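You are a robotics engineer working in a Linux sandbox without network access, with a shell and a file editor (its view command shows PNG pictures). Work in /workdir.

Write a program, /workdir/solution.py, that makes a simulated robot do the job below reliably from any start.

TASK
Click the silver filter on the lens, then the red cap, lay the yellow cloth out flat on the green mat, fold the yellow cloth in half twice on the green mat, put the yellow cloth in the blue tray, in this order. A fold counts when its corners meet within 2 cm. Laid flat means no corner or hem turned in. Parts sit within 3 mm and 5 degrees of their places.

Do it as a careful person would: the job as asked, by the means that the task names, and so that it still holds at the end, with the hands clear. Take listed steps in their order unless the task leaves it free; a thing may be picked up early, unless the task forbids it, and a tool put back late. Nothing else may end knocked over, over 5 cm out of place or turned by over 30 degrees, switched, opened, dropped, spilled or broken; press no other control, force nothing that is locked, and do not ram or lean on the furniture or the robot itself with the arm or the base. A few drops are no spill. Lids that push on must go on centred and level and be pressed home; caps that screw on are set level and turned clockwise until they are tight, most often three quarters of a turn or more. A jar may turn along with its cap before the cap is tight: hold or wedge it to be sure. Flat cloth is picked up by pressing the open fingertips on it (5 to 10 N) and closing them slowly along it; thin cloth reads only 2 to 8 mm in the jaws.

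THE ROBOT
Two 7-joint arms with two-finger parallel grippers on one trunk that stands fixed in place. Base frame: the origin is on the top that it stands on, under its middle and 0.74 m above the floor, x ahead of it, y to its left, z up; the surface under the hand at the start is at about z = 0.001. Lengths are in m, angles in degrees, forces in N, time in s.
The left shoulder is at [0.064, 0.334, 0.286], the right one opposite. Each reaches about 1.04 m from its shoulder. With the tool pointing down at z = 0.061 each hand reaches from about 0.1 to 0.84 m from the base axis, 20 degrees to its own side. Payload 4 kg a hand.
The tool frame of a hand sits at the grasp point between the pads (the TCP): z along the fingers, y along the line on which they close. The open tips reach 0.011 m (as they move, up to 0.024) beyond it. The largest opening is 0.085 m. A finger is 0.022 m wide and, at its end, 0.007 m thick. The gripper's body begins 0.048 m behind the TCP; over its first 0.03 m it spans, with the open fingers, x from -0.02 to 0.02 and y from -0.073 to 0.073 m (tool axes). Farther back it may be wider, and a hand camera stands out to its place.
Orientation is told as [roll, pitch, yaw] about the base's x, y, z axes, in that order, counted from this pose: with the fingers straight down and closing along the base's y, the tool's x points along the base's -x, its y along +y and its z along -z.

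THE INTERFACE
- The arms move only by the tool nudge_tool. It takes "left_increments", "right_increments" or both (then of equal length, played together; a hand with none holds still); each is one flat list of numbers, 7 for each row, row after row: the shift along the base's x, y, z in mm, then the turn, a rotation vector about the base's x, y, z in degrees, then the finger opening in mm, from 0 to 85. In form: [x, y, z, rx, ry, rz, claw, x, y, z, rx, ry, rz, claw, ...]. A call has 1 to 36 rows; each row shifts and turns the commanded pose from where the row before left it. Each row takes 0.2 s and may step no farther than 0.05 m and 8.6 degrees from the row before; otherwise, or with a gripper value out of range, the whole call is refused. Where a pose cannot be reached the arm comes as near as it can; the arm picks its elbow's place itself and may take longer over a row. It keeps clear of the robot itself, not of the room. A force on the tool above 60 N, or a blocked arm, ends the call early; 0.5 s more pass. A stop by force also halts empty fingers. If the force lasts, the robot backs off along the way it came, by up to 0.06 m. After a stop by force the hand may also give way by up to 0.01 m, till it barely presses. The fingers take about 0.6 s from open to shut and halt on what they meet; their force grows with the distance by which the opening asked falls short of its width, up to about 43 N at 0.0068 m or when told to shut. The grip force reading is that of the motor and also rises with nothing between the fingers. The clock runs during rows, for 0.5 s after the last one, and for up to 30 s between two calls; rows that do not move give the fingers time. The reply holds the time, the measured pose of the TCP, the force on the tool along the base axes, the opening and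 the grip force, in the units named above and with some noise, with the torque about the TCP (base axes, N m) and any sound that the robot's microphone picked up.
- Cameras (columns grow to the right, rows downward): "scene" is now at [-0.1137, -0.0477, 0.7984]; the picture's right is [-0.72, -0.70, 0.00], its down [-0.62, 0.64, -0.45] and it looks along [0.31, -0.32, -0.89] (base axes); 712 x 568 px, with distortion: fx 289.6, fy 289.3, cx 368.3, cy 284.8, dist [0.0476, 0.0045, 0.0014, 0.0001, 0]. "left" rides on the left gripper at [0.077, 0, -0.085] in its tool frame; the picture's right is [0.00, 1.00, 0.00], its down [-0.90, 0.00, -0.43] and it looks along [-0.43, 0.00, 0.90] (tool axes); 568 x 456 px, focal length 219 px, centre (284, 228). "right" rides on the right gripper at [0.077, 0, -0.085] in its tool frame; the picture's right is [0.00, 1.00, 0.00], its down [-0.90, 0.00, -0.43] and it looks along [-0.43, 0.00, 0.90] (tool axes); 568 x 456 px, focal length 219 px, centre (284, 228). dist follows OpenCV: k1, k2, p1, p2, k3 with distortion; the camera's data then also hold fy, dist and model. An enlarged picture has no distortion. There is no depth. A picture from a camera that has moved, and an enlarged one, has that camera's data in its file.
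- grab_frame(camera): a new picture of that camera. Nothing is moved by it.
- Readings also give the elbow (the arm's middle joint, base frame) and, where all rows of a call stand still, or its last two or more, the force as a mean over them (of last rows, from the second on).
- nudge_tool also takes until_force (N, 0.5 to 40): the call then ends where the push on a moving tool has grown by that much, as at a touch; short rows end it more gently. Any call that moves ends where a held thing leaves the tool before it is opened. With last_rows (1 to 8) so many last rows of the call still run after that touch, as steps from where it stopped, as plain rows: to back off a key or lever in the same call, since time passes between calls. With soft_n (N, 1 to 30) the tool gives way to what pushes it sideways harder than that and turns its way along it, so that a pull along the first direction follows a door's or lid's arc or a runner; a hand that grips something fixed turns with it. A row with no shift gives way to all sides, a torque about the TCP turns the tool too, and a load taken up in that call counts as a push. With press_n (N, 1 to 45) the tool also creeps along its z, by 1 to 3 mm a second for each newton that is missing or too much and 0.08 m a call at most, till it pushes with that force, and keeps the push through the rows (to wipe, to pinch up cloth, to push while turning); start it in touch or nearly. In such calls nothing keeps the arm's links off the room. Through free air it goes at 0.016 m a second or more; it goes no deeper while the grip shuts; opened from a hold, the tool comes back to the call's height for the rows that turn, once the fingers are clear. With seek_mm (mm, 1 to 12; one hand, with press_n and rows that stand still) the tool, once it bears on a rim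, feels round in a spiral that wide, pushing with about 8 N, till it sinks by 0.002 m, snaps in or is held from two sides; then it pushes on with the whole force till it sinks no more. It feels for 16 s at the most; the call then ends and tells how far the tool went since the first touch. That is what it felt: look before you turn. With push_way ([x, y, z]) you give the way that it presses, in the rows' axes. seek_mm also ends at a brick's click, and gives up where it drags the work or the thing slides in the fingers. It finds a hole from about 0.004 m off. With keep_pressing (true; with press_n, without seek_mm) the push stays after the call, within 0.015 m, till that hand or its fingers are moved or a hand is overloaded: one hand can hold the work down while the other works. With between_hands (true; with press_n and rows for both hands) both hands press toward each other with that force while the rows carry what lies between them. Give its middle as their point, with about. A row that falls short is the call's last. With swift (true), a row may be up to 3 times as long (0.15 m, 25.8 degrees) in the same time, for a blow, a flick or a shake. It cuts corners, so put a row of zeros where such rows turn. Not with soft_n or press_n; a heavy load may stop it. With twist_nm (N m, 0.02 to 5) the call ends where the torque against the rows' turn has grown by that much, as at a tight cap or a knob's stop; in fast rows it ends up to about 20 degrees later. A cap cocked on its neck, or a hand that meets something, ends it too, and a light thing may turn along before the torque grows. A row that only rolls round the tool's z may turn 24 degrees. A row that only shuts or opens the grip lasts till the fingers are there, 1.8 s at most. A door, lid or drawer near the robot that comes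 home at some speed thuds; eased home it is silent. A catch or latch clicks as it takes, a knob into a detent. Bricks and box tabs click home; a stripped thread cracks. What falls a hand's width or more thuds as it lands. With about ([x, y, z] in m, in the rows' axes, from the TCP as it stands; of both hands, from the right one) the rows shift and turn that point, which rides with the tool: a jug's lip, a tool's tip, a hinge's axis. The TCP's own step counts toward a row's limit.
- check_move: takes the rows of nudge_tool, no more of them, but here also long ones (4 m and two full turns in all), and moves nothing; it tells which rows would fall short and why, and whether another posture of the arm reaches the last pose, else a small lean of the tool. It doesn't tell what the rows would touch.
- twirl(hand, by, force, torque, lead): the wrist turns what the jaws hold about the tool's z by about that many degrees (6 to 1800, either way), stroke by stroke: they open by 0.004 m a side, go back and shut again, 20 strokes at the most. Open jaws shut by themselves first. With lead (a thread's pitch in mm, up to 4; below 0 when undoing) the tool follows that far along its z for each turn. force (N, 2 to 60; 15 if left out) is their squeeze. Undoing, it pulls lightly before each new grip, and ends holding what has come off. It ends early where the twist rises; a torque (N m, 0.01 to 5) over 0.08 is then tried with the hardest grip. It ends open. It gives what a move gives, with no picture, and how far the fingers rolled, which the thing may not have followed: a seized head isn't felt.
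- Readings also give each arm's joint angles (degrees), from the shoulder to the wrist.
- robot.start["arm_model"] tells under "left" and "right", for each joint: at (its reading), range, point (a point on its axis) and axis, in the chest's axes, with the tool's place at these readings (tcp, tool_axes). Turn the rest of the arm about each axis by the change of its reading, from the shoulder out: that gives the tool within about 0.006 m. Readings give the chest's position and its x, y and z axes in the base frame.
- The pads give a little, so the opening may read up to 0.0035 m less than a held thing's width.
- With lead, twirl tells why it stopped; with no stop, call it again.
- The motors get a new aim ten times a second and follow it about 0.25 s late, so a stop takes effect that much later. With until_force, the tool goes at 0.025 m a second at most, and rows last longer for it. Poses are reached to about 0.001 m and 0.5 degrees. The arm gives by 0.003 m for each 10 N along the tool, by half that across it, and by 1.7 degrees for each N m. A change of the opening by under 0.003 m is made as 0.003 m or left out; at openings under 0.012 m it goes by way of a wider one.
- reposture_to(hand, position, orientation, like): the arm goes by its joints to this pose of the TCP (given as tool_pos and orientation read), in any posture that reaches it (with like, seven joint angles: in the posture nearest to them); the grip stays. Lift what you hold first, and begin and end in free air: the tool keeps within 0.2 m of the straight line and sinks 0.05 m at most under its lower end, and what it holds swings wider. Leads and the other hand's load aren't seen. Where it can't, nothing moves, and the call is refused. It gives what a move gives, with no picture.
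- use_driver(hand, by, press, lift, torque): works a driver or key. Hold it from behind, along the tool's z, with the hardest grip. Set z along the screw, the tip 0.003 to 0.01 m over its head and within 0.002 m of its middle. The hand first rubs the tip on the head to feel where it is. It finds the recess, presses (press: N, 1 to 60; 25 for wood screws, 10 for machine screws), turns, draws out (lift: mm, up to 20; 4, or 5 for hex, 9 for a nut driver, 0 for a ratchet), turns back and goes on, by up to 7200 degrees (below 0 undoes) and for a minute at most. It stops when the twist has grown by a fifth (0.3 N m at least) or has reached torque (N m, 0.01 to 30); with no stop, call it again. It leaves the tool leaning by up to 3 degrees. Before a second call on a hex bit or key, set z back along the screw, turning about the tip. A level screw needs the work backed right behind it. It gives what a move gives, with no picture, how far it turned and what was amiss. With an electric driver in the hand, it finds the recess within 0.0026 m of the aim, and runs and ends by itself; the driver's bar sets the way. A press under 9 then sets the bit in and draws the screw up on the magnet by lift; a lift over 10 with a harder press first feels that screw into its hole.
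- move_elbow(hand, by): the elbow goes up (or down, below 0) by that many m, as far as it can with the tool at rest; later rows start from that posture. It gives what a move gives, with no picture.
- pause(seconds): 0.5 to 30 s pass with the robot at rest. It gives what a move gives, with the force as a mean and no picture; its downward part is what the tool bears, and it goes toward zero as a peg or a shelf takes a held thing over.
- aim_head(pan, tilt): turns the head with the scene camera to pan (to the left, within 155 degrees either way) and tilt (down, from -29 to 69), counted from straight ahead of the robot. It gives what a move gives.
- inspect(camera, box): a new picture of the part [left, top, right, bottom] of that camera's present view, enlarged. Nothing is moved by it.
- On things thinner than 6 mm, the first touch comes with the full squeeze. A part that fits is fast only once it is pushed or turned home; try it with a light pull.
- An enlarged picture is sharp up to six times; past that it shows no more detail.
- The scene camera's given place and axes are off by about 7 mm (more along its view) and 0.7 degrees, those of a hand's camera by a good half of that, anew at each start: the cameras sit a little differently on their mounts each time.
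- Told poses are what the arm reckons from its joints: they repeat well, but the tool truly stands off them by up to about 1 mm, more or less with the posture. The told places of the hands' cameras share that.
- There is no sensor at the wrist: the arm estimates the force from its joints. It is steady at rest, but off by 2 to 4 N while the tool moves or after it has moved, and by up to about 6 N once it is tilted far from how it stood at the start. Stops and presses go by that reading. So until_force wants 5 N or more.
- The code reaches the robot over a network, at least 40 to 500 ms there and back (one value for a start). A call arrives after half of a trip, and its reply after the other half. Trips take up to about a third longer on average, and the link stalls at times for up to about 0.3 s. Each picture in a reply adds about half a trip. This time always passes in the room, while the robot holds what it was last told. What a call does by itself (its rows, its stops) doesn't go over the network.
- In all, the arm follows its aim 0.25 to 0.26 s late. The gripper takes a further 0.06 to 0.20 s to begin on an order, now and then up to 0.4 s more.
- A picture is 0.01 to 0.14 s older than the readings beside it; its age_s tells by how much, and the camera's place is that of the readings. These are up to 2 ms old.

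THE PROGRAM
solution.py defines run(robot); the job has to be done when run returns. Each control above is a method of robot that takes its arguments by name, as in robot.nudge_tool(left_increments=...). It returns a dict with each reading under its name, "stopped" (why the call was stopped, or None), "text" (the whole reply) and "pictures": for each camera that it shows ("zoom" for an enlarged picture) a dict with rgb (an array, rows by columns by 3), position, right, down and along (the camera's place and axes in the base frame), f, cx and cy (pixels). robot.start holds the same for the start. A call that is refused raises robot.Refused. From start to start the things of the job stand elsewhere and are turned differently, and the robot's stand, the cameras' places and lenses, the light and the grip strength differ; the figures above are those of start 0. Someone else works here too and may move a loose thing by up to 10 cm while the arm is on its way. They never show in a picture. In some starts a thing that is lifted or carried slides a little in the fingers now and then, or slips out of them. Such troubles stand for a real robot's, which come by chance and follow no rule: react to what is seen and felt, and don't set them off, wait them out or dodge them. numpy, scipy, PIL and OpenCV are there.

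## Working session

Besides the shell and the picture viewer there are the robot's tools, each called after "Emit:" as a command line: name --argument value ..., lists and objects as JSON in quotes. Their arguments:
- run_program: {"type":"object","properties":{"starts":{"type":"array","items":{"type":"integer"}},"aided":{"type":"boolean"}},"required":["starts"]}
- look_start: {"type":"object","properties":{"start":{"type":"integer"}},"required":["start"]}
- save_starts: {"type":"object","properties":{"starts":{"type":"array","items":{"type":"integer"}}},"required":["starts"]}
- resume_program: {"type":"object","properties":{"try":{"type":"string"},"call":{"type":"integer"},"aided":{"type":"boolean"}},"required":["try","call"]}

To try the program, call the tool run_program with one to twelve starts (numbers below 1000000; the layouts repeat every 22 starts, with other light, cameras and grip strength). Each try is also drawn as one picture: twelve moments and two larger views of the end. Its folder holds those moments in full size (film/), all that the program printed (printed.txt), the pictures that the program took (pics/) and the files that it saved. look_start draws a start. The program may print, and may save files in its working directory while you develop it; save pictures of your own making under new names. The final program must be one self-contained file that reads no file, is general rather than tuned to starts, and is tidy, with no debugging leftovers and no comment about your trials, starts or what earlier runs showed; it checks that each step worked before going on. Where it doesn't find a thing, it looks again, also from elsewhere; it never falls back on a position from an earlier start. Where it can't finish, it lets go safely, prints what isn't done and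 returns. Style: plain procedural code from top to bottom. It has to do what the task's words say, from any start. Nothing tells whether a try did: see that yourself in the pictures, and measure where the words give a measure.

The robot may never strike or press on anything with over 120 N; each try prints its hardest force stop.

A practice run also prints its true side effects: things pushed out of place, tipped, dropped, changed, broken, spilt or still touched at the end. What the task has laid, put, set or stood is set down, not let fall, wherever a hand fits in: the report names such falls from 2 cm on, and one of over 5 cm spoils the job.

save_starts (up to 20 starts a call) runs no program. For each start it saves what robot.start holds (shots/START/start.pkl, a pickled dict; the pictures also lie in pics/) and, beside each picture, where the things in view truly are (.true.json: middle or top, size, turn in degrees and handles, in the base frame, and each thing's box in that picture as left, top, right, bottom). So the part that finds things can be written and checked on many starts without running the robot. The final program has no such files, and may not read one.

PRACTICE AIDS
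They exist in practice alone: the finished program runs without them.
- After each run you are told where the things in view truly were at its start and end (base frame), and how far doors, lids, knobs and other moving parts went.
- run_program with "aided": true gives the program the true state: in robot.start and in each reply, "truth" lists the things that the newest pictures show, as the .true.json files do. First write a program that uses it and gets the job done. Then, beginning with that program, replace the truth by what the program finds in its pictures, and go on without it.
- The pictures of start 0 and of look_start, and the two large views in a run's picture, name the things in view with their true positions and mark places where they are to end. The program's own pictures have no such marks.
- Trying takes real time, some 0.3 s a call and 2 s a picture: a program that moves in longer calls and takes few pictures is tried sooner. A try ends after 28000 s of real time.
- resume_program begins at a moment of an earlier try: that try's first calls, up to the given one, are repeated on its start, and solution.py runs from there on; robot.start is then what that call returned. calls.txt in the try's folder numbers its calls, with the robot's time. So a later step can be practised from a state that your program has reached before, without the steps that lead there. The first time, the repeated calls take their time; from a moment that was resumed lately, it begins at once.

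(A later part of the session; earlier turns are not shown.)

```bash
cd /workdir && R=$(ls -d runs/* | tail -1); cp $(find $R -name side.png) my/m.png
```

```text
(no output)
```

View /workdir/my/m.png

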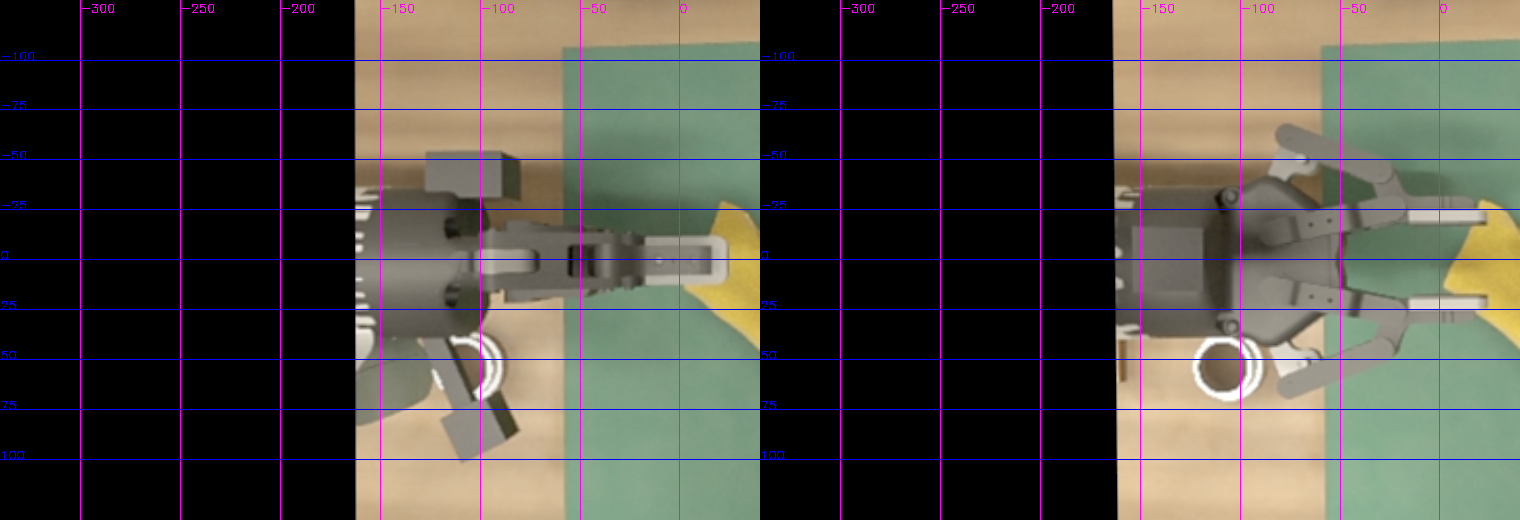

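```bash
cd /workdir && ls -la . dev && cat dev/base.py
```

```text
.:
total 56
drwxr-xr-x  8 agent agent  4096 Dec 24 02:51 .
drwxr-xr-x 22 root  root   4096 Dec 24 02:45 ..
drwxr-xr-x  2 agent agent  4096 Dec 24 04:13 dev
drwxr-xr-x  2 agent agent  4096 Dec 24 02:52 my
drwxr-xr-x  2 agent agent  4096 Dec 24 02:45 pics
drwxr-xr-x 29 agent agent  4096 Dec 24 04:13 runs
drwxr-xr-x 26 agent agent  4096 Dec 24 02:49 shots
-rw-r--r--  1 agent agent 20818 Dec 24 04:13 solution.py
drwxr-xr-x  3 agent agent  4096 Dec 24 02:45 start0

dev:
total 132
drwxr-xr-x 2 agent agent  4096 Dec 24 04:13 .
drwxr-xr-x 8 agent agent  4096 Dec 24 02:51 ..
-rw-r--r-- 1 agent agent 19295 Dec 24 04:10 base.py
-rw-r--r-- 1 agent agent  1267 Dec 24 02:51 e1.py
-rw-r--r-- 1 agent agent  1168 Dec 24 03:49 e10.py
-rw-r--r-- 1 agent agent  1067 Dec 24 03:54 e11.py
-rw-r--r-- 1 agent agent  1169 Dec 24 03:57 e12.py
-rw-r--r-- 1 agent agent   883 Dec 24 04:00 e13.py
-rw-r--r-- 1 agent agent  1288 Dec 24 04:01 e14.py
-rw-r--r-- 1 agent agent  1215 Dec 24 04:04 e15.py
-rw-r--r-- 1 agent agent   796 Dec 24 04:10 e16.py
-rw-r--r-- 1 agent agent   993 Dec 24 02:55 e2.py
-rw-r--r-- 1 agent agent   721 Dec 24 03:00 e3.py
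-rw-r--r-- 1 agent agent  1083 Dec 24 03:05 e4.py
-rw-r--r-- 1 agent agent  1298 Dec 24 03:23 e5.py
-rw-r--r-- 1 agent agent  1087 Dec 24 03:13 e6.py
-rw-r--r-- 1 agent agent  1253 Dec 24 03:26 e7.py
-rw-r--r-- 1 agent agent   914 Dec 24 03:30 e8.py
-rw-r--r-- 1 agent agent  1167 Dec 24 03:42 e9.py
-rw-r--r-- 1 agent agent  1127 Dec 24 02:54 kin.py
-rwxr-xr-x 1 agent agent    89 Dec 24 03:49 last.sh
-rw-r--r-- 1 agent agent   648 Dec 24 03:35 lay.py
-rw-r--r-- 1 agent agent   685 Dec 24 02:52 mont.py
-rw-r--r-- 1 agent agent  1067 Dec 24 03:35 p1.py
-rw-r--r-- 1 agent agent  1809 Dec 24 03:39 p2.py
-rw-r--r-- 1 agent agent   697 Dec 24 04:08 p3.py
-rw-r--r-- 1 agent agent  1523 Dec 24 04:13 p4.py
-rwxr-xr-x 1 agent agent   168 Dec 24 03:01 show.sh
-rwxr-xr-x 1 agent agent   238 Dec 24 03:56 z.sh
import numpy as np, cv2, time, pickle
from scipy.spatial.transform import Rotation as Rot
np.set_printoptions(precision=4, suppress=True, linewidth=160)

DOWN = np.diag([-1.0, 1.0, -1.0])
BASE = {'left': np.array([0.06, 0.33]), 'right': np.array([0.06, -0.33])}
S = {}

def rot(yaw, lean=(0, 0)):
    """lean: horizontal vector (deg), the way the fingers point"""
    return (Rot.from_rotvec([lean[1], -lean[0], 0], degrees=True) * Rot.from_euler('z', yaw, degrees=True)).as_matrix() @ DOWN

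def state(h):
    r = S['r']
    p = np.array(r[h + '_tool_pos'])
    R = Rot.from_euler('xyz', r[h + '_orientation'], degrees=True).as_matrix() @ DOWN
    z = R[:, 2]
    a = np.degrees(np.arccos(np.clip(-z[2], -1, 1)))
    lean = z[:2] / max(np.linalg.norm(z[:2]), 1e-9) * a
    Y = rot(0, lean).T @ R
    yaw = np.degrees(np.arctan2(Y[0, 1], Y[1, 1]))
    w = p - 0.31 * z
    az = np.degrees(np.arctan2(w[1] - BASE[h][1], w[0] - BASE[h][0]))
    j7 = r[h + '_joint angles'][6]
    guess = az + 180 + (j7 if h == 'right' else -j7)
    yaw += 360 * np.round((guess - yaw) / 360)
    return p, yaw, lean

def note(r):
    if 'left_tool_pos' in r:
        S['r'] = r
        S['cmd'] = {h: state(h) for h in BASE}
    return r

def init(robot):
    S['robot'] = robot
    if 'left_tool_pos' in robot.start:
        note(robot.start)
    else:
        note(robot.pause(seconds=0.5))
    S['grip'] = {h: min(85.0, 1000 * S['r'][h + '_gripper_width']) for h in BASE}
    for h in BASE:
        if S['r'][h + '_grip_force'] > 10: S['grip'][h] = 0.0

def rows_to(h, p=None, yaw=None, lean=None, grip=None, step=0.04, turn=8.0, n=None):
    p0, y0, l0 = S['cmd'][h]
    p = p0 if p is None else np.array(p, float)
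    yaw = y0 if yaw is None else yaw
    lean = l0 if lean is None else np.array(lean, float)
    g = S['grip'][h] if grip is None else grip
    if n is None:
        n = max(1, int(np.ceil(np.linalg.norm(p - p0) / step)), int(np.ceil(np.hypot(yaw - y0, 1.2 * np.linalg.norm(lean - l0)) / turn)))
    rows = []
    R = rot(y0, l0)
    for i in range(1, n + 1):
        R1 = rot(y0 + (yaw - y0) * i / n, l0 + (lean - l0) * i / n)
        rows.append(list((p - p0) * 1000 / n) + list(Rot.from_matrix(R1 @ R.T).as_rotvec(degrees=True)) + [g])
        R = R1
    S['cmd'][h] = (p, yaw, lean)
    S['grip'][h] = g
    return rows

def play(left=None, right=None, **kw):
    n = max(len(left or []), len(right or []))
    r = None
    for i in range(0, n, 36):
        a = {}
        for h, rows in (('left', left), ('right', right)):
            if rows:
                rows = rows + [[0] * 6 + [rows[-1][6]]] * (n - len(rows))
                a[h + '_increments'] = [float(v) for row in rows[i:i + 36] for v in row]
        r = note(S['robot'].nudge_tool(**a, **kw))
        extra = [l for l in r['text'].split('\n') if not l.startswith(('time', 'left_', 'right_', 'chest', 'head', 'left joints', 'right joints'))]
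        if extra and 'as much as was asked' not in extra[0]: print('   !', r['time'], extra)
        if r['stopped']:
            break
    return r

def go(h, p=None, yaw=None, lean=None, grip=None, step=0.04, turn=8.0, n=None, **kw):
    return play(**{h: rows_to(h, p, yaw, lean, grip, step, turn, n)}, **kw)

def say(h, tag=''):
    r = S['r']
    p, yaw, lean = state(h)
    print(tag, 't', r['time'], h, p, 'yaw %.1f' % yaw, lean.round(1), 'F', r[h + '_force'], 'w', r[h + '_gripper_width'], r[h + '_grip_force'], 'q', r[h + '_joint angles'])

def truth(r, name='yellow cloth'):
    for t in r.get('truth', []):
        if t['name'] == name:
            return t

def snap(cam, target=None, mag=1.0):
    robot = S['robot']
    if target is None:
        r = robot.grab_frame(camera=cam)
    else:
        if cam == 'scene':
            P = S.get('scene') or robot.grab_frame(camera='scene')['pictures']['scene']
            S['scene'] = P
            d = np.array(target) - P['position']
            W, H = 712, 568
            u = P['cx'] + P['f'] * (d @ P['right']) / (d @ P['along'])
            v = P['cy'] + P['f'] * (d @ P['down']) / (d @ P['along'])
        else:
            p, yaw, lean = state(cam)
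            R = rot(yaw, lean)
            d = R.T @ (np.array(target) - p) - [0.077, 0, -0.085]
            W, H = 568, 456
            z = d @ [-0.43, 0, 0.90]
            u = 284 + 219 * d[1] / z
            v = 228 + 219 * (d @ [-0.9, 0, -0.43]) / z
        w, hh = W / mag, H / mag
        u = np.clip(u - w / 2, 0, W - w); v = np.clip(v - hh / 2, 0, H - hh)
        r = robot.inspect(camera=cam, box=[int(u), int(v), int(u + w), int(v + hh)])
    t = truth(r)
    if t: print('   cloth', t['own_corners'], t['lies_open'], 'top', t['top_z'])
    S['T'] = t or S.get('T')
    return r

def touch(h, force=6.0, depth=0.04):
    p = S['cmd'][h][0]
    return go(h, p - [0, 0, depth], step=0.004, until_force=force)

def pinch(h, press=7.0, n=8):
    g0 = S['grip'][h]
    rows = [[0] * 6 + [g0]] * 2 + [[0] * 6 + [g0 * (1 - (i + 1) / n)] for i in range(n)] + [[0] * 6 + [0]] * 2
    S['grip'][h] = 0.0
    return play(**{h: rows}, press_n=press, push_way=[0, 0, -1])

def unit(a):
    return np.array([np.cos(np.radians(a)), np.sin(np.radians(a))])

def autolean(h, p, lo=0.275, hi=0.70):
    d = np.array(p[:2]) - BASE[h]
    r = np.linalg.norm(d)
    for a in sorted(range(-50, 61), key=abs):
        w = np.hypot(r - 0.31 * np.sin(np.radians(a)), p[2] + 0.31 * np.cos(np.radians(a)) - 0.286)
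        if lo <= w <= hi and r - 0.31 * np.sin(np.radians(a)) > 0.2:
            return a * d / r
    return 60 * d / r

def path(h, pts, yaw=None, step=0.03):
    rows = []
    y0 = S['cmd'][h][1]
    for i, p in enumerate(pts):
        y = y0 if yaw is None else y0 + (yaw - y0) * (i + 1) / len(pts)
        rows += rows_to(h, p, y, autolean(h, p), n=1)
    return rows

def line(a, b, n):
    return [np.array(a) + (np.array(b) - np.array(a)) * (i + 1) / n for i in range(n)]

def unpinch(h, to=30, press=4.0, n=4):
    rows = [[0] * 6 + [0]] * 2 + [[0] * 6 + [to * (i + 1) / n] for i in range(n)] + [[0] * 6 + [to]]
    S['grip'][h] = to
    return play(**{h: rows}, press_n=press, push_way=[0, 0, -1])

def overview(h='right', c=(0.3, -0.4)):
    p = np.array([c[0] - 0.1, c[1], 0.36])
    go(h, S['cmd'][h][0] * [1, 1, 0] + [0, 0, max(0.12, S['cmd'][h][0][2])])
    go(h, p, 180 if h == 'right' else 180, [-10, 0], grip=85)
    return snap(h, [c[0], c[1], 0], 1.3)

TIP = 0.024
def wrist_dist(h, tip, yaw, lean):
    w = np.array(tip) - 0.334 * rot(yaw, lean)[:, 2]
    return np.linalg.norm(w - [*BASE[h], 0.286]), np.linalg.norm(w[:2] - BASE[h])

def planelean(h, tip, yaw, lo=0.27, hi=0.71):
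    for a in sorted(range(-45, 46), key=abs):
        d, r = wrist_dist(h, tip, yaw, a * unit(yaw))
        if lo <= d <= hi and r > 0.2:
            return a * unit(yaw)
    print('no lean', h, tip, yaw)
    return autolean(h, tip)

def tcp(tip, yaw, lean):
    return np.array(tip) - TIP * rot(yaw, lean)[:, 2]

def tip_of(h):
    p, yaw, lean = S['cmd'][h]
    return p + TIP * rot(yaw, lean)[:, 2]

def trows(h, tip, yaw=None, lean=None, **kw):
    yaw = S['cmd'][h][1] if yaw is None else yaw
    lean = S['cmd'][h][2] if lean is None else np.array(lean, float)
    return rows_to(h, tcp(tip, yaw, lean), yaw, lean, **kw)

def tgo(h, tip, yaw=None, lean=None, **kw):
    return play(**{h: trows(h, tip, yaw, lean, **kw)})

def tpath(h, pts, yaw=None, lean=None):
    rows = []
    _, y0, l0 = S['cmd'][h]
    yaw = y0 if yaw is None else yaw
    lean = autolean(h, pts[-1]) if lean is None else np.array(lean)
    for i, p in enumerate(pts):
        f = (i + 1) / len(pts)
        rows += trows(h, p, y0 + (yaw - y0) * f, l0 + (lean - l0) * f, n=1)
    return rows

def grab(items, op=34, press=9.0, n=5, pics=True):
    rows = {}
    for h, (xy, yaw) in items.items():
        lean = planelean(h, [*xy, 0.003], yaw)
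        t = tip_of(h)
        rows[h] = (trows(h, [t[0], t[1], 0.09]) if t[2] < 0.08 else []) + trows(h, [*xy, 0.09], yaw, lean, grip=op)
    play(**rows)
    play(**{h: trows(h, [*xy, 0.02]) for h, (xy, yaw) in items.items()})
    for h in items:
        for k in range(3):
            touch(h); pinch(h, press, n=n); say(h, 'pinch')
            if S['r'][h + '_gripper_width'] > 0.001: break
            unpinch(h, op); go(h, S['cmd'][h][0] + [0, 0, 0.012])
        if pics: snap(h, S['cmd'][h][0], 2.5)

def release(hs, op=34, pics=True, press=4.0):
    for h in hs:
        touch(h); unpinch(h, op, press); say(h, 'unpinch')
        go(h, S['cmd'][h][0] + [0, 0, 0.08])
        if pics: snap(h, S['cmd'][h][0] * [1, 1, 0], 2.5)

def pinch3(h, inward=None, press=9.0, n=4):
    g0 = S['grip'][h]
    v = np.zeros(2) if inward is None else unit(inward)
    gs = [g0 - (g0 - 12) * (i + 1) / n for i in range(n)] + [0]
    rows = [[0] * 6 + [g0]] * 2
    last = g0
    for g in gs:
        rows.append([*(v * (last - g) / 2), 0, 0, 0, 0, g]); last = g
    rows += [[0] * 7]
    S['grip'][h] = 0.0
    return play(**{h: rows}, press_n=press, push_way=[0, 0, -1])

def unpinch3(h, inward=None, to=34, press=4.0, n=4):
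    v = np.zeros(2) if inward is None else unit(inward)
    gs = [12] + [12 + (to - 12) * (i + 1) / n for i in range(n)]
    rows = [[0] * 7] * 2
    last = 0
    for g in gs:
        rows.append([*(v * (last - g) / 2), 0, 0, 0, 0, g]); last = g
    rows += [[0] * 6 + [to]]
    S['grip'][h] = to
    return play(**{h: rows}, press_n=press, push_way=[0, 0, -1])

def grab(items, op=34, press=9.0, pics=True):
    rows = {}
    for h, (xy, yaw, inward) in items.items():
        lean = planelean(h, [*xy, 0.003], yaw)
        t = tip_of(h)
        rows[h] = (trows(h, [t[0], t[1], 0.09]) if t[2] < 0.08 else []) + trows(h, [*xy, 0.09], yaw, lean, grip=op)
    play(**rows)
    play(**{h: trows(h, [*v[0], 0.016]) for h, v in items.items()})
    for h, (xy, yaw, inward) in items.items():
        for k in range(3):
            touch(h); pinch3(h, inward, press); say(h, 'pinch'); print('   M', S['r'][h + '_moment'])
            if pics: snap(h, S['cmd'][h][0], 2.5)
            if S['r'][h + '_gripper_width'] > 0.001: break
            unpinch3(h, inward, op); go(h, S['cmd'][h][0] + [0, 0, 0.012])
        else:
            raise SystemExit

def release(items, op=34, pics=True, press=4.0):
    for h, inward in items.items():
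        touch(h); unpinch3(h, inward, op, press); say(h, 'unpinch')
        go(h, S['cmd'][h][0] + [0, 0, 0.08])
        if pics: snap(h, S['cmd'][h][0] * [1, 1, 0], 2.5)

def overview(h='right', c=(0.3, -0.4)):
    p = np.array([c[0], c[1] + 0.04, 0.36])
    go(h, S['cmd'][h][0] * [1, 1, 0] + [0, 0, max(0.12, S['cmd'][h][0][2])])
    go(h, p, 90, [0, -20], grip=85)
    return snap(h, [c[0], c[1], 0], 1.6)


def corners():
    r = S['robot'].grab_frame(camera='scene')
    t = truth(r)
    print('   cloth', t['own_corners'], t['lies_open'], 'top', t['top_z'])
    return np.array(t['own_corners'])[:, :2]

def ang(v):
    return np.degrees(np.arctan2(v[1], v[0]))

def arc(a, b, top, n, z1=0.014):
    a = np.array(a, float); b = np.array(b, float)
    out = []
    for i in range(1, n + 1):
        s = i / n
        p = a + (b - a) * s
        p[2] = a[2] + (z1 - a[2]) * s + top * min(1, 1.15 * (1 - abs(2 * s - 1)))
        out.append(p)
    return out

def grab2(items, op=34, press=9.0, n=4):
    rows = {}
    for h, (xy, yaw, inward) in items.items():
        lean = planelean(h, [*xy, 0.003], yaw)
        t = tip_of(h)
        rows[h] = (trows(h, [t[0], t[1], 0.09]) if t[2] < 0.08 else []) + trows(h, [*xy, 0.09], yaw, lean, grip=op)
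    play(**rows)
    play(**{h: trows(h, [*v[0], 0.012]) for h, v in items.items()})
    play(**{h: trows(h, [*v[0], 0.004], n=2) for h, v in items.items()})
    rows = {}
    for h, (xy, yaw, inward) in items.items():
        v = np.zeros(2) if inward is None else unit(inward)
        gs = [op - (op - 12) * (i + 1) / n for i in range(n)] + [0]
        rows[h] = [[0] * 6 + [op]] * 4
        last = op
        for g in gs:
            rows[h].append([*(v * (last - g) / 2), 0, 0, 0, 0, g]); last = g
        rows[h] += [[0] * 7]
        S['grip'][h] = 0.0
    play(**rows, press_n=press, push_way=[0, 0, -1])
    for h in items: say(h, 'pinch')

def ext(w):
    return 24 + 57 * (np.sqrt(1 - ((w / 2 - 5.86) / 57) ** 2) - 0.9947)

def close_rows(op, inward, dg=7):
    v = np.zeros(2) if inward is None else unit(inward)
    n = int(np.ceil((op - 12) / dg))
    gs = [op - (op - 12) * (i + 1) / n for i in range(n)] + [0]
    rows = [[0] * 6 + [op]] * 4
    last = op
    for g in gs:
        rows.append([*(v * (last - g) / 2), ext(g) - ext(last), 0, 0, 0, g]); last = g
    return rows + [[0] * 7]

def grab2(items, op=34, press=9.0):
    rows = {}
    for h, (xy, yaw, inward) in items.items():
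        lean = planelean(h, [*xy, 0.003], yaw)
        t = tip_of(h)
        rows[h] = (trows(h, [t[0], t[1], 0.09]) if t[2] < 0.08 else []) + trows(h, [*xy, 0.09], yaw, lean, grip=op)
    play(**rows)
    dz = (ext(op) - 24) / 1000
    play(**{h: trows(h, [*v[0], 0.016 + dz]) for h, v in items.items()})
    play(**{h: trows(h, [*v[0], 0.004 + dz], n=2) for h, v in items.items()})
    rows = {}
    for h, (xy, yaw, inward) in items.items():
        rows[h] = close_rows(op, inward)
        S['grip'][h] = 0.0
    play(**rows, press_n=press, push_way=[0, 0, -1])
    for h in items: say(h, 'pinch')

def sweep_rows(h, out, to=30, by=0.03, z=0.007):
    """open with the rear finger still, then sweep outward"""
    t = tip_of(h); v = np.array([*unit(out), 0])
    rows = trows(h, t + v * 0.003, grip=12, n=1) + trows(h, t + v * to / 2000, grip=to, n=2)
    rows += trows(h, [*(t + v * (to / 2000 + by))[:2], z], n=4)
    rows += trows(h, tip_of(h) + [0, 0, 0.07], n=3)
    return rows

def gaps(pairs):
    t = truth(S['robot'].grab_frame(camera='scene')); C = np.array(t['own_corners'])
    print('GAPS', [((C[i] - C[j]) * 1000).round().tolist() for i, j in pairs], t['lies_open'], t['top_z'])

def open_rows(op, inward, dg=7):
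    v = np.zeros(2) if inward is None else unit(inward)
    n = int(np.ceil((op - 12) / dg))
    gs = [12] + [12 + (op - 12) * (i + 1) / n for i in range(n)]
    rows = [[0] * 7] * 3
    last = 0
    for g in gs:
        rows.append([*(v * (last - g) / 2), ext(g) - ext(last), 0, 0, 0, g]); last = g
    return rows + [[0] * 6 + [op]]

def release2(items, op=40, press=4.0):
    rows = {h: open_rows(op, inward) for h, inward in items.items()}
    for h in items: S['grip'][h] = op
    play(**rows, press_n=press, push_way=[0, 0, -1])
    for h in items: say(h, 'unpinch')
    play(**{h: trows(h, tip_of(h) + [0, 0, 0.08]) for h in items})

def both(R, L, yr=None, yl=None, lr=(0, 0), ll=(0, 0)):
    return play(right=tpath('right', R, yr, lr), left=tpath('left', L, yl, ll))

def poly(a, pts, step=0.016):
    out = []
    a = np.array(a, float)
    for b in pts:
        out += line(a, b, max(1, int(np.ceil(np.linalg.norm(np.array(b) - a) / step)))); a = np.array(b, float)
    return out

def carry(pts, step=0.016, **kw):
    pr, pl = tip_of('right'), tip_of('left')
    m = (pr + pl) / 2
    P = poly(m, pts, step)
    return both([p + pr - m for p in P], [p + pl - m for p in P], **kw)

def lean_for(h, tip, lo=0.275, hi=0.715):
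    d = np.array(tip[:2]) - BASE[h]
    r = np.linalg.norm(d)
    a = np.radians(sorted(np.arange(-50, 60, 0.5), key=abs))
    out = r - 0.334 * np.sin(a)
    w = np.hypot(out, tip[2] + 0.334 * np.cos(a) - 0.286)
    ok = (w >= lo) & (w <= hi) & (out > 0.2)
    return np.degrees(a[np.argmax(ok)] if ok.any() else a[-1]) * d / r

def W(h, tip, yaw=None, lean=None):
    return np.array([*tip, S['cmd'][h][1] if yaw is None else yaw, *(lean_for(h, tip) if lean is None else lean)], float)

def move(ways, step=0.04, turn=8.0, grip=None, **kw):
    rows = {h: [] for h in ways}
    for k in range(len(next(iter(ways.values())))):
        n = 1
        for h in ways:
            p0, y0, l0 = S['cmd'][h]; w = ways[h][k]
            far = max(np.linalg.norm(tcp(w[:3], w[3], w[4:]) - p0), 1e-9)
            n = max(n, int(np.ceil(far / step)), int(np.ceil(np.hypot(w[3] - y0, 1.2 * np.linalg.norm(w[4:] - l0)) / turn)))
        for h in ways:
            w = ways[h][k]
            rows[h] += trows(h, w[:3], w[3], w[4:], n=n, grip=grip)
    return play(**rows, **kw)

def carry(pts, step=0.016, yaws=(None, None), extra=None):
    pr, pl = tip_of('right'), tip_of('left')
    m = (pr + pl) / 2
    P = poly(m, pts, 0.06)
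    return move({'right': [W('right', p + pr - m, yaws[0]) for p in P], 'left': [W('left', p + pl - m, yaws[1]) for p in P]}, step)

def check(ways):
    save = (dict(S['cmd']), dict(S['grip']))
    rows = {h: [] for h in ways}
    for k in range(len(next(iter(ways.values())))):
        n = max(max(1, int(np.ceil(abs(ways[h][k][3] - S['cmd'][h][1]) / 60))) for h in ways)
        for h in ways:
            w = ways[h][k]
            rows[h] += trows(h, w[:3], w[3], w[4:], n=n, grip=34)
    S['cmd'], S['grip'] = save
    t = S['robot'].check_move(**{h + '_increments': [float(v) for r in rows[h] for v in r] for h in rows})['text']
    return 'OK' if 'fall short' not in t else t.replace('hand would fall short', '').replace('the arm would meet', '').replace('\n', ' | ')[:150]

def lean_along(h, tip, way, lo=0.27, hi=0.715):
    for a in sorted(np.arange(-55, 55.1, 0.5), key=abs):
        d, r = wrist_dist(h, tip, 0, a * np.array(way))
        if lo <= d <= hi: return a * np.array(way)
    return lean_for(h, tip)

def fold(A, B, yaws, u, lift_at, lift, targets, m=0.042, d=0.029, side=(0.013, 0.013), pics=True, op=34):
    a = ang(u); v = (B - A) / np.linalg.norm(B - A); U = np.array([*u, 0])
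    grab2({'right': (A + (d - op / 2000) * u + side[0] * v, yaws[0], a), 'left': (B + (d - op / 2000) * u - side[1] * v, yaws[1], a)}, op=op)
    corners()
    pr, pl = tip_of('right'), tip_of('left')
    half = (pl - pr) / 2 * [1, 1, 0]
    def pair(ms, step=0.016):
        ms = poly((tip_of('right') + tip_of('left')) / 2, ms, 0.06)
        r = move({'right': [W('right', p - half) for p in ms], 'left': [W('left', p + half, None, lean_along('left', p + half, [0, -1])) for p in ms]}, step)
        if r['stopped']: raise SystemExit
    pair([[*lift_at, lift]], 0.02)
    if pics: snap('scene', [0.4, -0.37, 0.1], 2.2)
    TA, TB = targets()
    mid = np.array([*(TA + TB) / 2, 0])
    pair([mid - 0.195 * U + [0, 0, 0.12]], 0.02)
    TA, TB = targets()
    v = (TB - TA) / np.linalg.norm(TB - TA)
    mid = np.array([*((TA + TB) / 2 + v * (side[0] - side[1]) / 2), 0])
    half = np.array([*v, 0]) * np.linalg.norm(half)
    pair([mid - (m + 0.1) * U + [0, 0, 0.11], mid - m * U + [0, 0, 0.011]])
    say('right'); say('left')
    if pics: snap('scene', [0.35, -0.37, 0.0], 2.5)
    T = {h: tip_of(h) for h in BASE}
    rows = {}
    for h in BASE:
        e = T[h] + U * 0.047 + [0, 0, 0.002]
        rows[h] = trows(h, T[h] + U * 0.004, grip=12, n=1) + trows(h, T[h] + U * 0.015 + [0, 0, 0.002], grip=30, n=2) + trows(h, e, n=4) + trows(h, e + [0, 0, 0.06], n=3)
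    play(**rows)
    if pics: snap('right', T['right'] + 0.04 * U, 2); snap('left', T['left'] + 0.04 * U, 2)

def sil():
    t = truth(S['robot'].grab_frame(camera='scene'))
    return np.array(t['corners'])[:, :2]

def nearest(P, q):
    return P[np.argmin(np.linalg.norm(P - q, axis=1))]
```

```bash
cd /workdir && cat dev/e4.py dev/e5.py dev/e16.py dev/p2.py; cat dev/z.sh dev/show.sh dev/last.sh dev/lay.py; ls runs
```

```text
def run(robot):
    init(robot)
    T = truth(robot.start)
    C = np.array(T['own_corners'])
    grab({'right': (C[0, :2] + 0.045 * unit(-12), 105), 'left': (C[3, :2] + 0.03 * unit(-140), 130)})
    pr, pl = tip_of('right'), tip_of('left')
    d = np.linalg.norm(pr - pl) + 0.02; print('d', d)
    y = -0.37
    ar, al = np.array([0.30, y - d / 2, 0.2]), np.array([0.30, y + d / 2, 0.2])
    play(right=tpath('right', line(pr, ar, 12), 105 + 57), left=tpath('left', line(pl, al, 12), 130 + 74))
    br, bl = np.array([0.45, y - d / 2, 0.37]), np.array([0.45, y + d / 2, 0.37])
    play(right=tpath('right', line(ar, br, 10)), left=tpath('left', line(al, bl, 10)))
    say('left'); say('right')
    snap('scene', [0.45, y, 0.2], 2.5)
    cr, cl = np.array([0.16, y - d / 2, 0.02]), np.array([0.16, y + d / 2, 0.02])
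    play(right=tpath('right', line(br, cr, 24), None, planelean('right', cr, 162)), left=tpath('left', line(bl, cl, 24)))
    say('left'); say('right')
    snap('scene', [0.3, y, 0.0], 2.5)
    release(['right', 'left'])
    go('left', [0.3, 0, 0.25])
    overview()
def run(robot):
    init(robot)
    C = np.array(truth(robot.grab_frame(camera='right'))['own_corners'])
    grab({'right': (C[1, :2] + 0.042 * unit(137), 137 + 90, 137), 'left': (C[2, :2] + 0.042 * unit(-135), -135 + 270, -135)})
    pr, pl = tip_of('right'), tip_of('left')
    d = np.linalg.norm(pr - pl) - 0.002; print('d', d)
    y = -0.37
    ar, al = np.array([0.30, y - d / 2, 0.3]), np.array([0.30, y + d / 2, 0.3])
    play(right=tpath('right', line(pr, ar, 14), 225, [0, 10]), left=tpath('left', line(pl, al, 14), 135, [0, -10]))
    br, bl = np.array([0.135, y - d / 2, 0.34]), np.array([0.135, y + d / 2, 0.34])
    play(right=tpath('right', line(ar, br, 10), None, [0, 20]), left=tpath('left', line(al, bl, 10), None, [0, -20]))
    say('left'); say('right')
    snap('scene', [0.2, y, 0.2], 1.7)
    cr, cl = np.array([0.44, y - d / 2, 0.015]), np.array([0.44, y + d / 2, 0.015])
    mr, ml = np.array([0.15, y - d / 2, 0.31]), np.array([0.15, y + d / 2, 0.31])
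    play(right=tpath('right', line(br, mr, 3) + line(mr, cr, 24), None, [0, 0]), left=tpath('left', line(bl, ml, 3) + line(ml, cl, 24), None, [0, 0]))
    say('left'); say('right')
    snap('scene', [0.3, y, 0.0], 2.5)
    release({'right': 135, 'left': -135})
    go('left', [0.3, 0, 0.25])
    overview(c=(0.3, -0.37))
def run(robot):
    init(robot)
    C = corners()
    u = -(C[1] + C[2] - C[0] - C[3]); u /= np.linalg.norm(u); a = ang(u) % 360
    fold(C[1], C[2], (a - 90, a - 90), u, [0.47, (C[1, 1] + C[2, 1]) / 2], 0.235, lambda: corners()[[0, 3]])
    gaps([(1, 0), (2, 3)])
    C = corners(); Q = sil(); print(Q)
    KL, KR = (C[2] + C[3]) / 2, (C[0] + C[1]) / 2
    FL, FR = nearest(Q, KL + [0.175, 0]), nearest(Q, KR + [0.175, 0])
    u = KR + FR - KL - FL; u /= np.linalg.norm(u); a = ang(u) % 360
    def targets():
        C = corners(); K = (C[0] + C[1]) / 2
        return K, K + FL - KL
    fold(KL, FL, (a - 90, a - 270), u, (KL + FL) / 2 + [0.005, 0], 0.245, targets, side=(0.013, 0.01))
    go('left', [0.4, -0.1, 0.25])
    overview(c=(0.33, -0.33))
    gaps([(1, 0), (2, 3), (3, 0), (2, 1)])
def show(r):
    print('     ', [l for l in r['text'].split('\n') if not l.startswith(('time', 'left_', 'right_', 'chest', 'head', 'left joints', 'right joints'))])

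def run(robot):
    init(robot)
    h = 'right'
    F = np.array(truth(robot.start, 'silver filter')['centre']); L = np.array(truth(robot.start, 'zoom lens')['centre']); C = np.array(truth(robot.start, 'red cap')['centre'])
    go('left', [0.35, 0.3, 0.3])
    yaw = 180
    go(h, [F[0] - 0.05, F[1], 0.082], yaw, [0, 0], grip=85); snap(h); snap(h, [F[0], F[1], 0.02], 2.5)
    go(h, [L[0] - 0.05, L[1], 0.126]); snap(h); snap(h, [L[0], L[1], 0.066], 2.5)
    go(h, [F[0], F[1], 0.126], grip=66)
    go(h, [F[0], F[1], 0.025]); say(h)
    play(right=rows_to(h, grip=0) * 2); say(h); snap(h)
    go(h, [F[0], F[1], 0.14]);
    go(h, [L[0] - 0.05, L[1], 0.126]); snap(h); r = snap(h, [L[0], L[1], 0.066], 2.5); print(truth(r, 'silver filter'))
    go(h, [L[0] + 0.002, L[1], 0.126]); go(h, [L[0] + 0.002, L[1], 0.097])
    for i in range(22):
        r = go(h, S['cmd'][h][0] - [0, 0, 0.0015]); show(r); r = note(robot.pause(seconds=0.5)); print('down', r[h + '_tool_pos'], r[h + '_orientation'], r[h + '_force'], r[h + '_moment'], r[h + '_gripper_width'])
        if r[h + '_force'][2] > 30: break
    r = snap(h); print(truth(r, 'silver filter'), truth(r, 'zoom lens'))
    go(h, S['cmd'][h][0] + [0, 0, 0.012]); r = note(robot.pause(seconds=0.5)); say(h)
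    r = snap(h); print(truth(r, 'silver filter'), truth(r, 'zoom lens'))
    go(h, S['cmd'][h][0] - [0, 0, 0.02], step=0.003, until_force=6); say(h)
    play(right=rows_to(h, grip=70) * 2)
    go(h, S['cmd'][h][0] + [0, 0, 0.06])
    go(h, [L[0] - 0.05, L[1], 0.146]); r = snap(h, [L[0], L[1], 0.08], 2.5); print(truth(r, 'silver filter'), truth(r, 'zoom lens'))
    snap('scene', L, 6)
#!/bin/bash
# z.sh cols scale : montage of the zooms of the latest run, without the inherited first one
R=$(ls -d /workdir/runs/* | tail -1); python3 /workdir/dev/mont.py /workdir/my/m.png $1 $2 $(ls $R/pics/*zoom.png | tail -n +${3:-2})
#!/bin/bash
# show.sh cols scale [glob]
R=$(ls -d /workdir/runs/* | tail -1); G=${3:-*zoom.png}
python3 /workdir/dev/mont.py /workdir/my/m.png $1 $2 $R/pics/$G
echo $R
#!/bin/bash
R=$(ls -d /workdir/runs/* | tail -1); cat $R/printed.txt | cut -c1-${1:-220}
import json,glob,numpy as np
def things(s):
    D={}
    for c in ('scene','left','right'):
        for t in json.load(open(f'/workdir/shots/{s}/pics/000_{c}.true.json'))['things']:
            D.setdefault(t['name'],t)
    return D
if __name__=='__main__':
  for s in range(22):
    D=things(s)
    o=''
    for n in ('zoom lens','silver filter','red cap'):
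        t=D.get(n); o+=' %s(%.3f,%.3f t%d)'%(n.split()[1][:3],*t['centre'][:2],t['tilt']) if t else ' -'
    m=D['green mat']['top']; tr=D['lens tray']
    c=np.array(D['yellow cloth']['own_corners'])[:,:2]
    print(s,o,'mat',m[:2],'tray',tr['top'][:2],tr['yaw'],'c',c.round(2).tolist())
003_start21
004_start0
005_start0
006_start0
007_start0
008_start0
009_start0
010_start0
011_start0
012_start0
013_start0
014_start0
015_start0
016_start0
017_start0
018_start0
019_start0
020_start0
021_start0
022_start0
023_start0
024_start0
025_start0
026_start0
027_start0
028_start0
029_start0
```

```bash
cd /workdir && python3 -c "
import json
d=json.load(open('shots/0/pics/000_scene.true.json'))
print(d.keys())
for t in d['things']: print(t)
for k in d:
    if k!='things': print(k,d[k])
"; cat start0/pics/000_scene.json; cat runs/028_start0/calls.txt | tail -30 | cut -c1-200; ls runs/028_start0
```

```text
dict_keys(['time_s', 'things'])
{'name': 'zoom lens', 'centre': [0.356, -0.072, 0.033], 'size': [0.046, 0.046, 0.066], 'yaw': 12.0, 'tilt': 0, 'foot_top_z': [0.0, 0.066], 'box': [244, 284, 267, 307]}
{'name': 'silver filter', 'centre': [0.258, -0.094, 0.011], 'size': [0.05, 0.05, 0.022], 'yaw': -125.0, 'tilt': 0, 'foot_top_z': [0.0, 0.022], 'box': [275, 306, 294, 324]}
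{'name': 'red cap', 'centre': [0.036, -0.14, 0.008], 'size': [0.05, 0.05, 0.014], 'yaw': 4.0, 'tilt': 3, 'foot_top_z': [0.0, 0.016], 'box': [340, 348, 359, 368]}
{'name': 'yellow cloth', 'centre': [0.236, -0.431, 0.012], 'corners': [[0.076, -0.447, 0.014], [0.157, -0.63, 0.003], [0.38, -0.371, 0.015], [0.313, -0.251, 0.016]], 'top_z': 0.03, 'own_corners': [[0.076, -0.447, 0.014], [0.157, -0.63, 0.003], [0.346, -0.377, 0.003], [0.374, -0.277, 0.01]], 'lies_open': 0.43, 'box': [307, 229, 429, 270]}
{'name': 'green mat', 'top': [0.228, -0.43, 0.002], 'size': [0.536, 0.516], 'yaw': 90.0}
{'name': 'lens tray', 'top': [0.14, -0.83, 0.004], 'size': [0.239, 0.239], 'yaw': -93.0}
{'name': 'dust blower', 'centre': [0.568, -0.37, 0.063], 'size': [0.056, 0.056, 0.125], 'yaw': 90.0, 'tilt': 0, 'foot_top_z': [0.0, 0.125], 'box': [280, 179, 298, 210]}
{'name': 'white stock carton', 'centre': [0.558, -0.6, 0.038], 'size': [0.055, 0.055, 0.075], 'yaw': -84.0, 'tilt': 0, 'foot_top_z': [0.0, 0.075], 'box': [328, 151, 350, 183]}
{'name': 'dusting brush', 'centre': [0.548, -0.481, 0.004], 'size': [0.142, 0.026, 0.008], 'yaw': -65.0, 'tilt': 0, 'foot_top_z': [0.0, 0.008], 'box': [308, 178, 329, 207]}
{'name': 'white stock carton', 'centre': [0.57, -0.678, 0.038], 'size': [0.055, 0.055, 0.075], 'yaw': -93.0, 'tilt': 0, 'foot_top_z': [0.0, 0.075], 'box': [342, 139, 357, 170]}
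{'name': 'white stock carton', 'centre': [0.563, -0.24, 0.03], 'size': [0.1, 0.05, 0.06], 'yaw': -86.0, 'tilt': 0, 'foot_top_z': [0.0, 0.06], 'box': [239, 205, 278, 242]}
{'name': 'white stock carton', 'centre': [0.558, -0.756, 0.038], 'size': [0.055, 0.055, 0.075], 'yaw': -88.0, 'tilt': 0, 'foot_top_z': [0.0, 0.075]}
time_s 0.0
{"position": [-0.1137, -0.0477, 0.7984], "right": [-0.7174, -0.6967, 0.0], "down": [-0.6223, 0.6407, -0.4498], "along": [0.3134, -0.3226, -0.8931], "f": 289.6, "cx": 368.3, "cy": 284.8, "fy": 289.3, "dist": [0.0476, 0.0045, 0.0014, 0.0001, 0], "model": "radial", "age_s": 0.032}55 106.9 s nudge_tool
56 108.7 s nudge_tool
57 109.8 s nudge_tool
58 113.0 s nudge_tool
59 113.2 s grab_frame
60 116.4 s nudge_tool
61 116.6 s grab_frame
62 117.0 s inspect
63 117.3 s grab_frame
64 119.4 s nudge_tool
65 119.6 s grab_frame
66 123.0 s nudge_tool
67 123.2 s inspect
68 126.1 s nudge_tool
69 126.2 s inspect
70 126.6 s inspect
71 126.9 s grab_frame
72 127.2 s grab_frame
73 127.5 s grab_frame
74 130.8 s nudge_tool
75 132.2 s nudge_tool
76 133.8 s nudge_tool
77 137.1 s nudge_tool
78 137.3 s grab_frame
79 141.1 s nudge_tool
80 141.3 s inspect
81 141.6 s grab_frame
82 144.2 s nudge_tool
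83 144.4 s grab_frame
84 147.9 s nudge_tool
calls.txt
film
film.png
pics
printed.txt
solution.py
```

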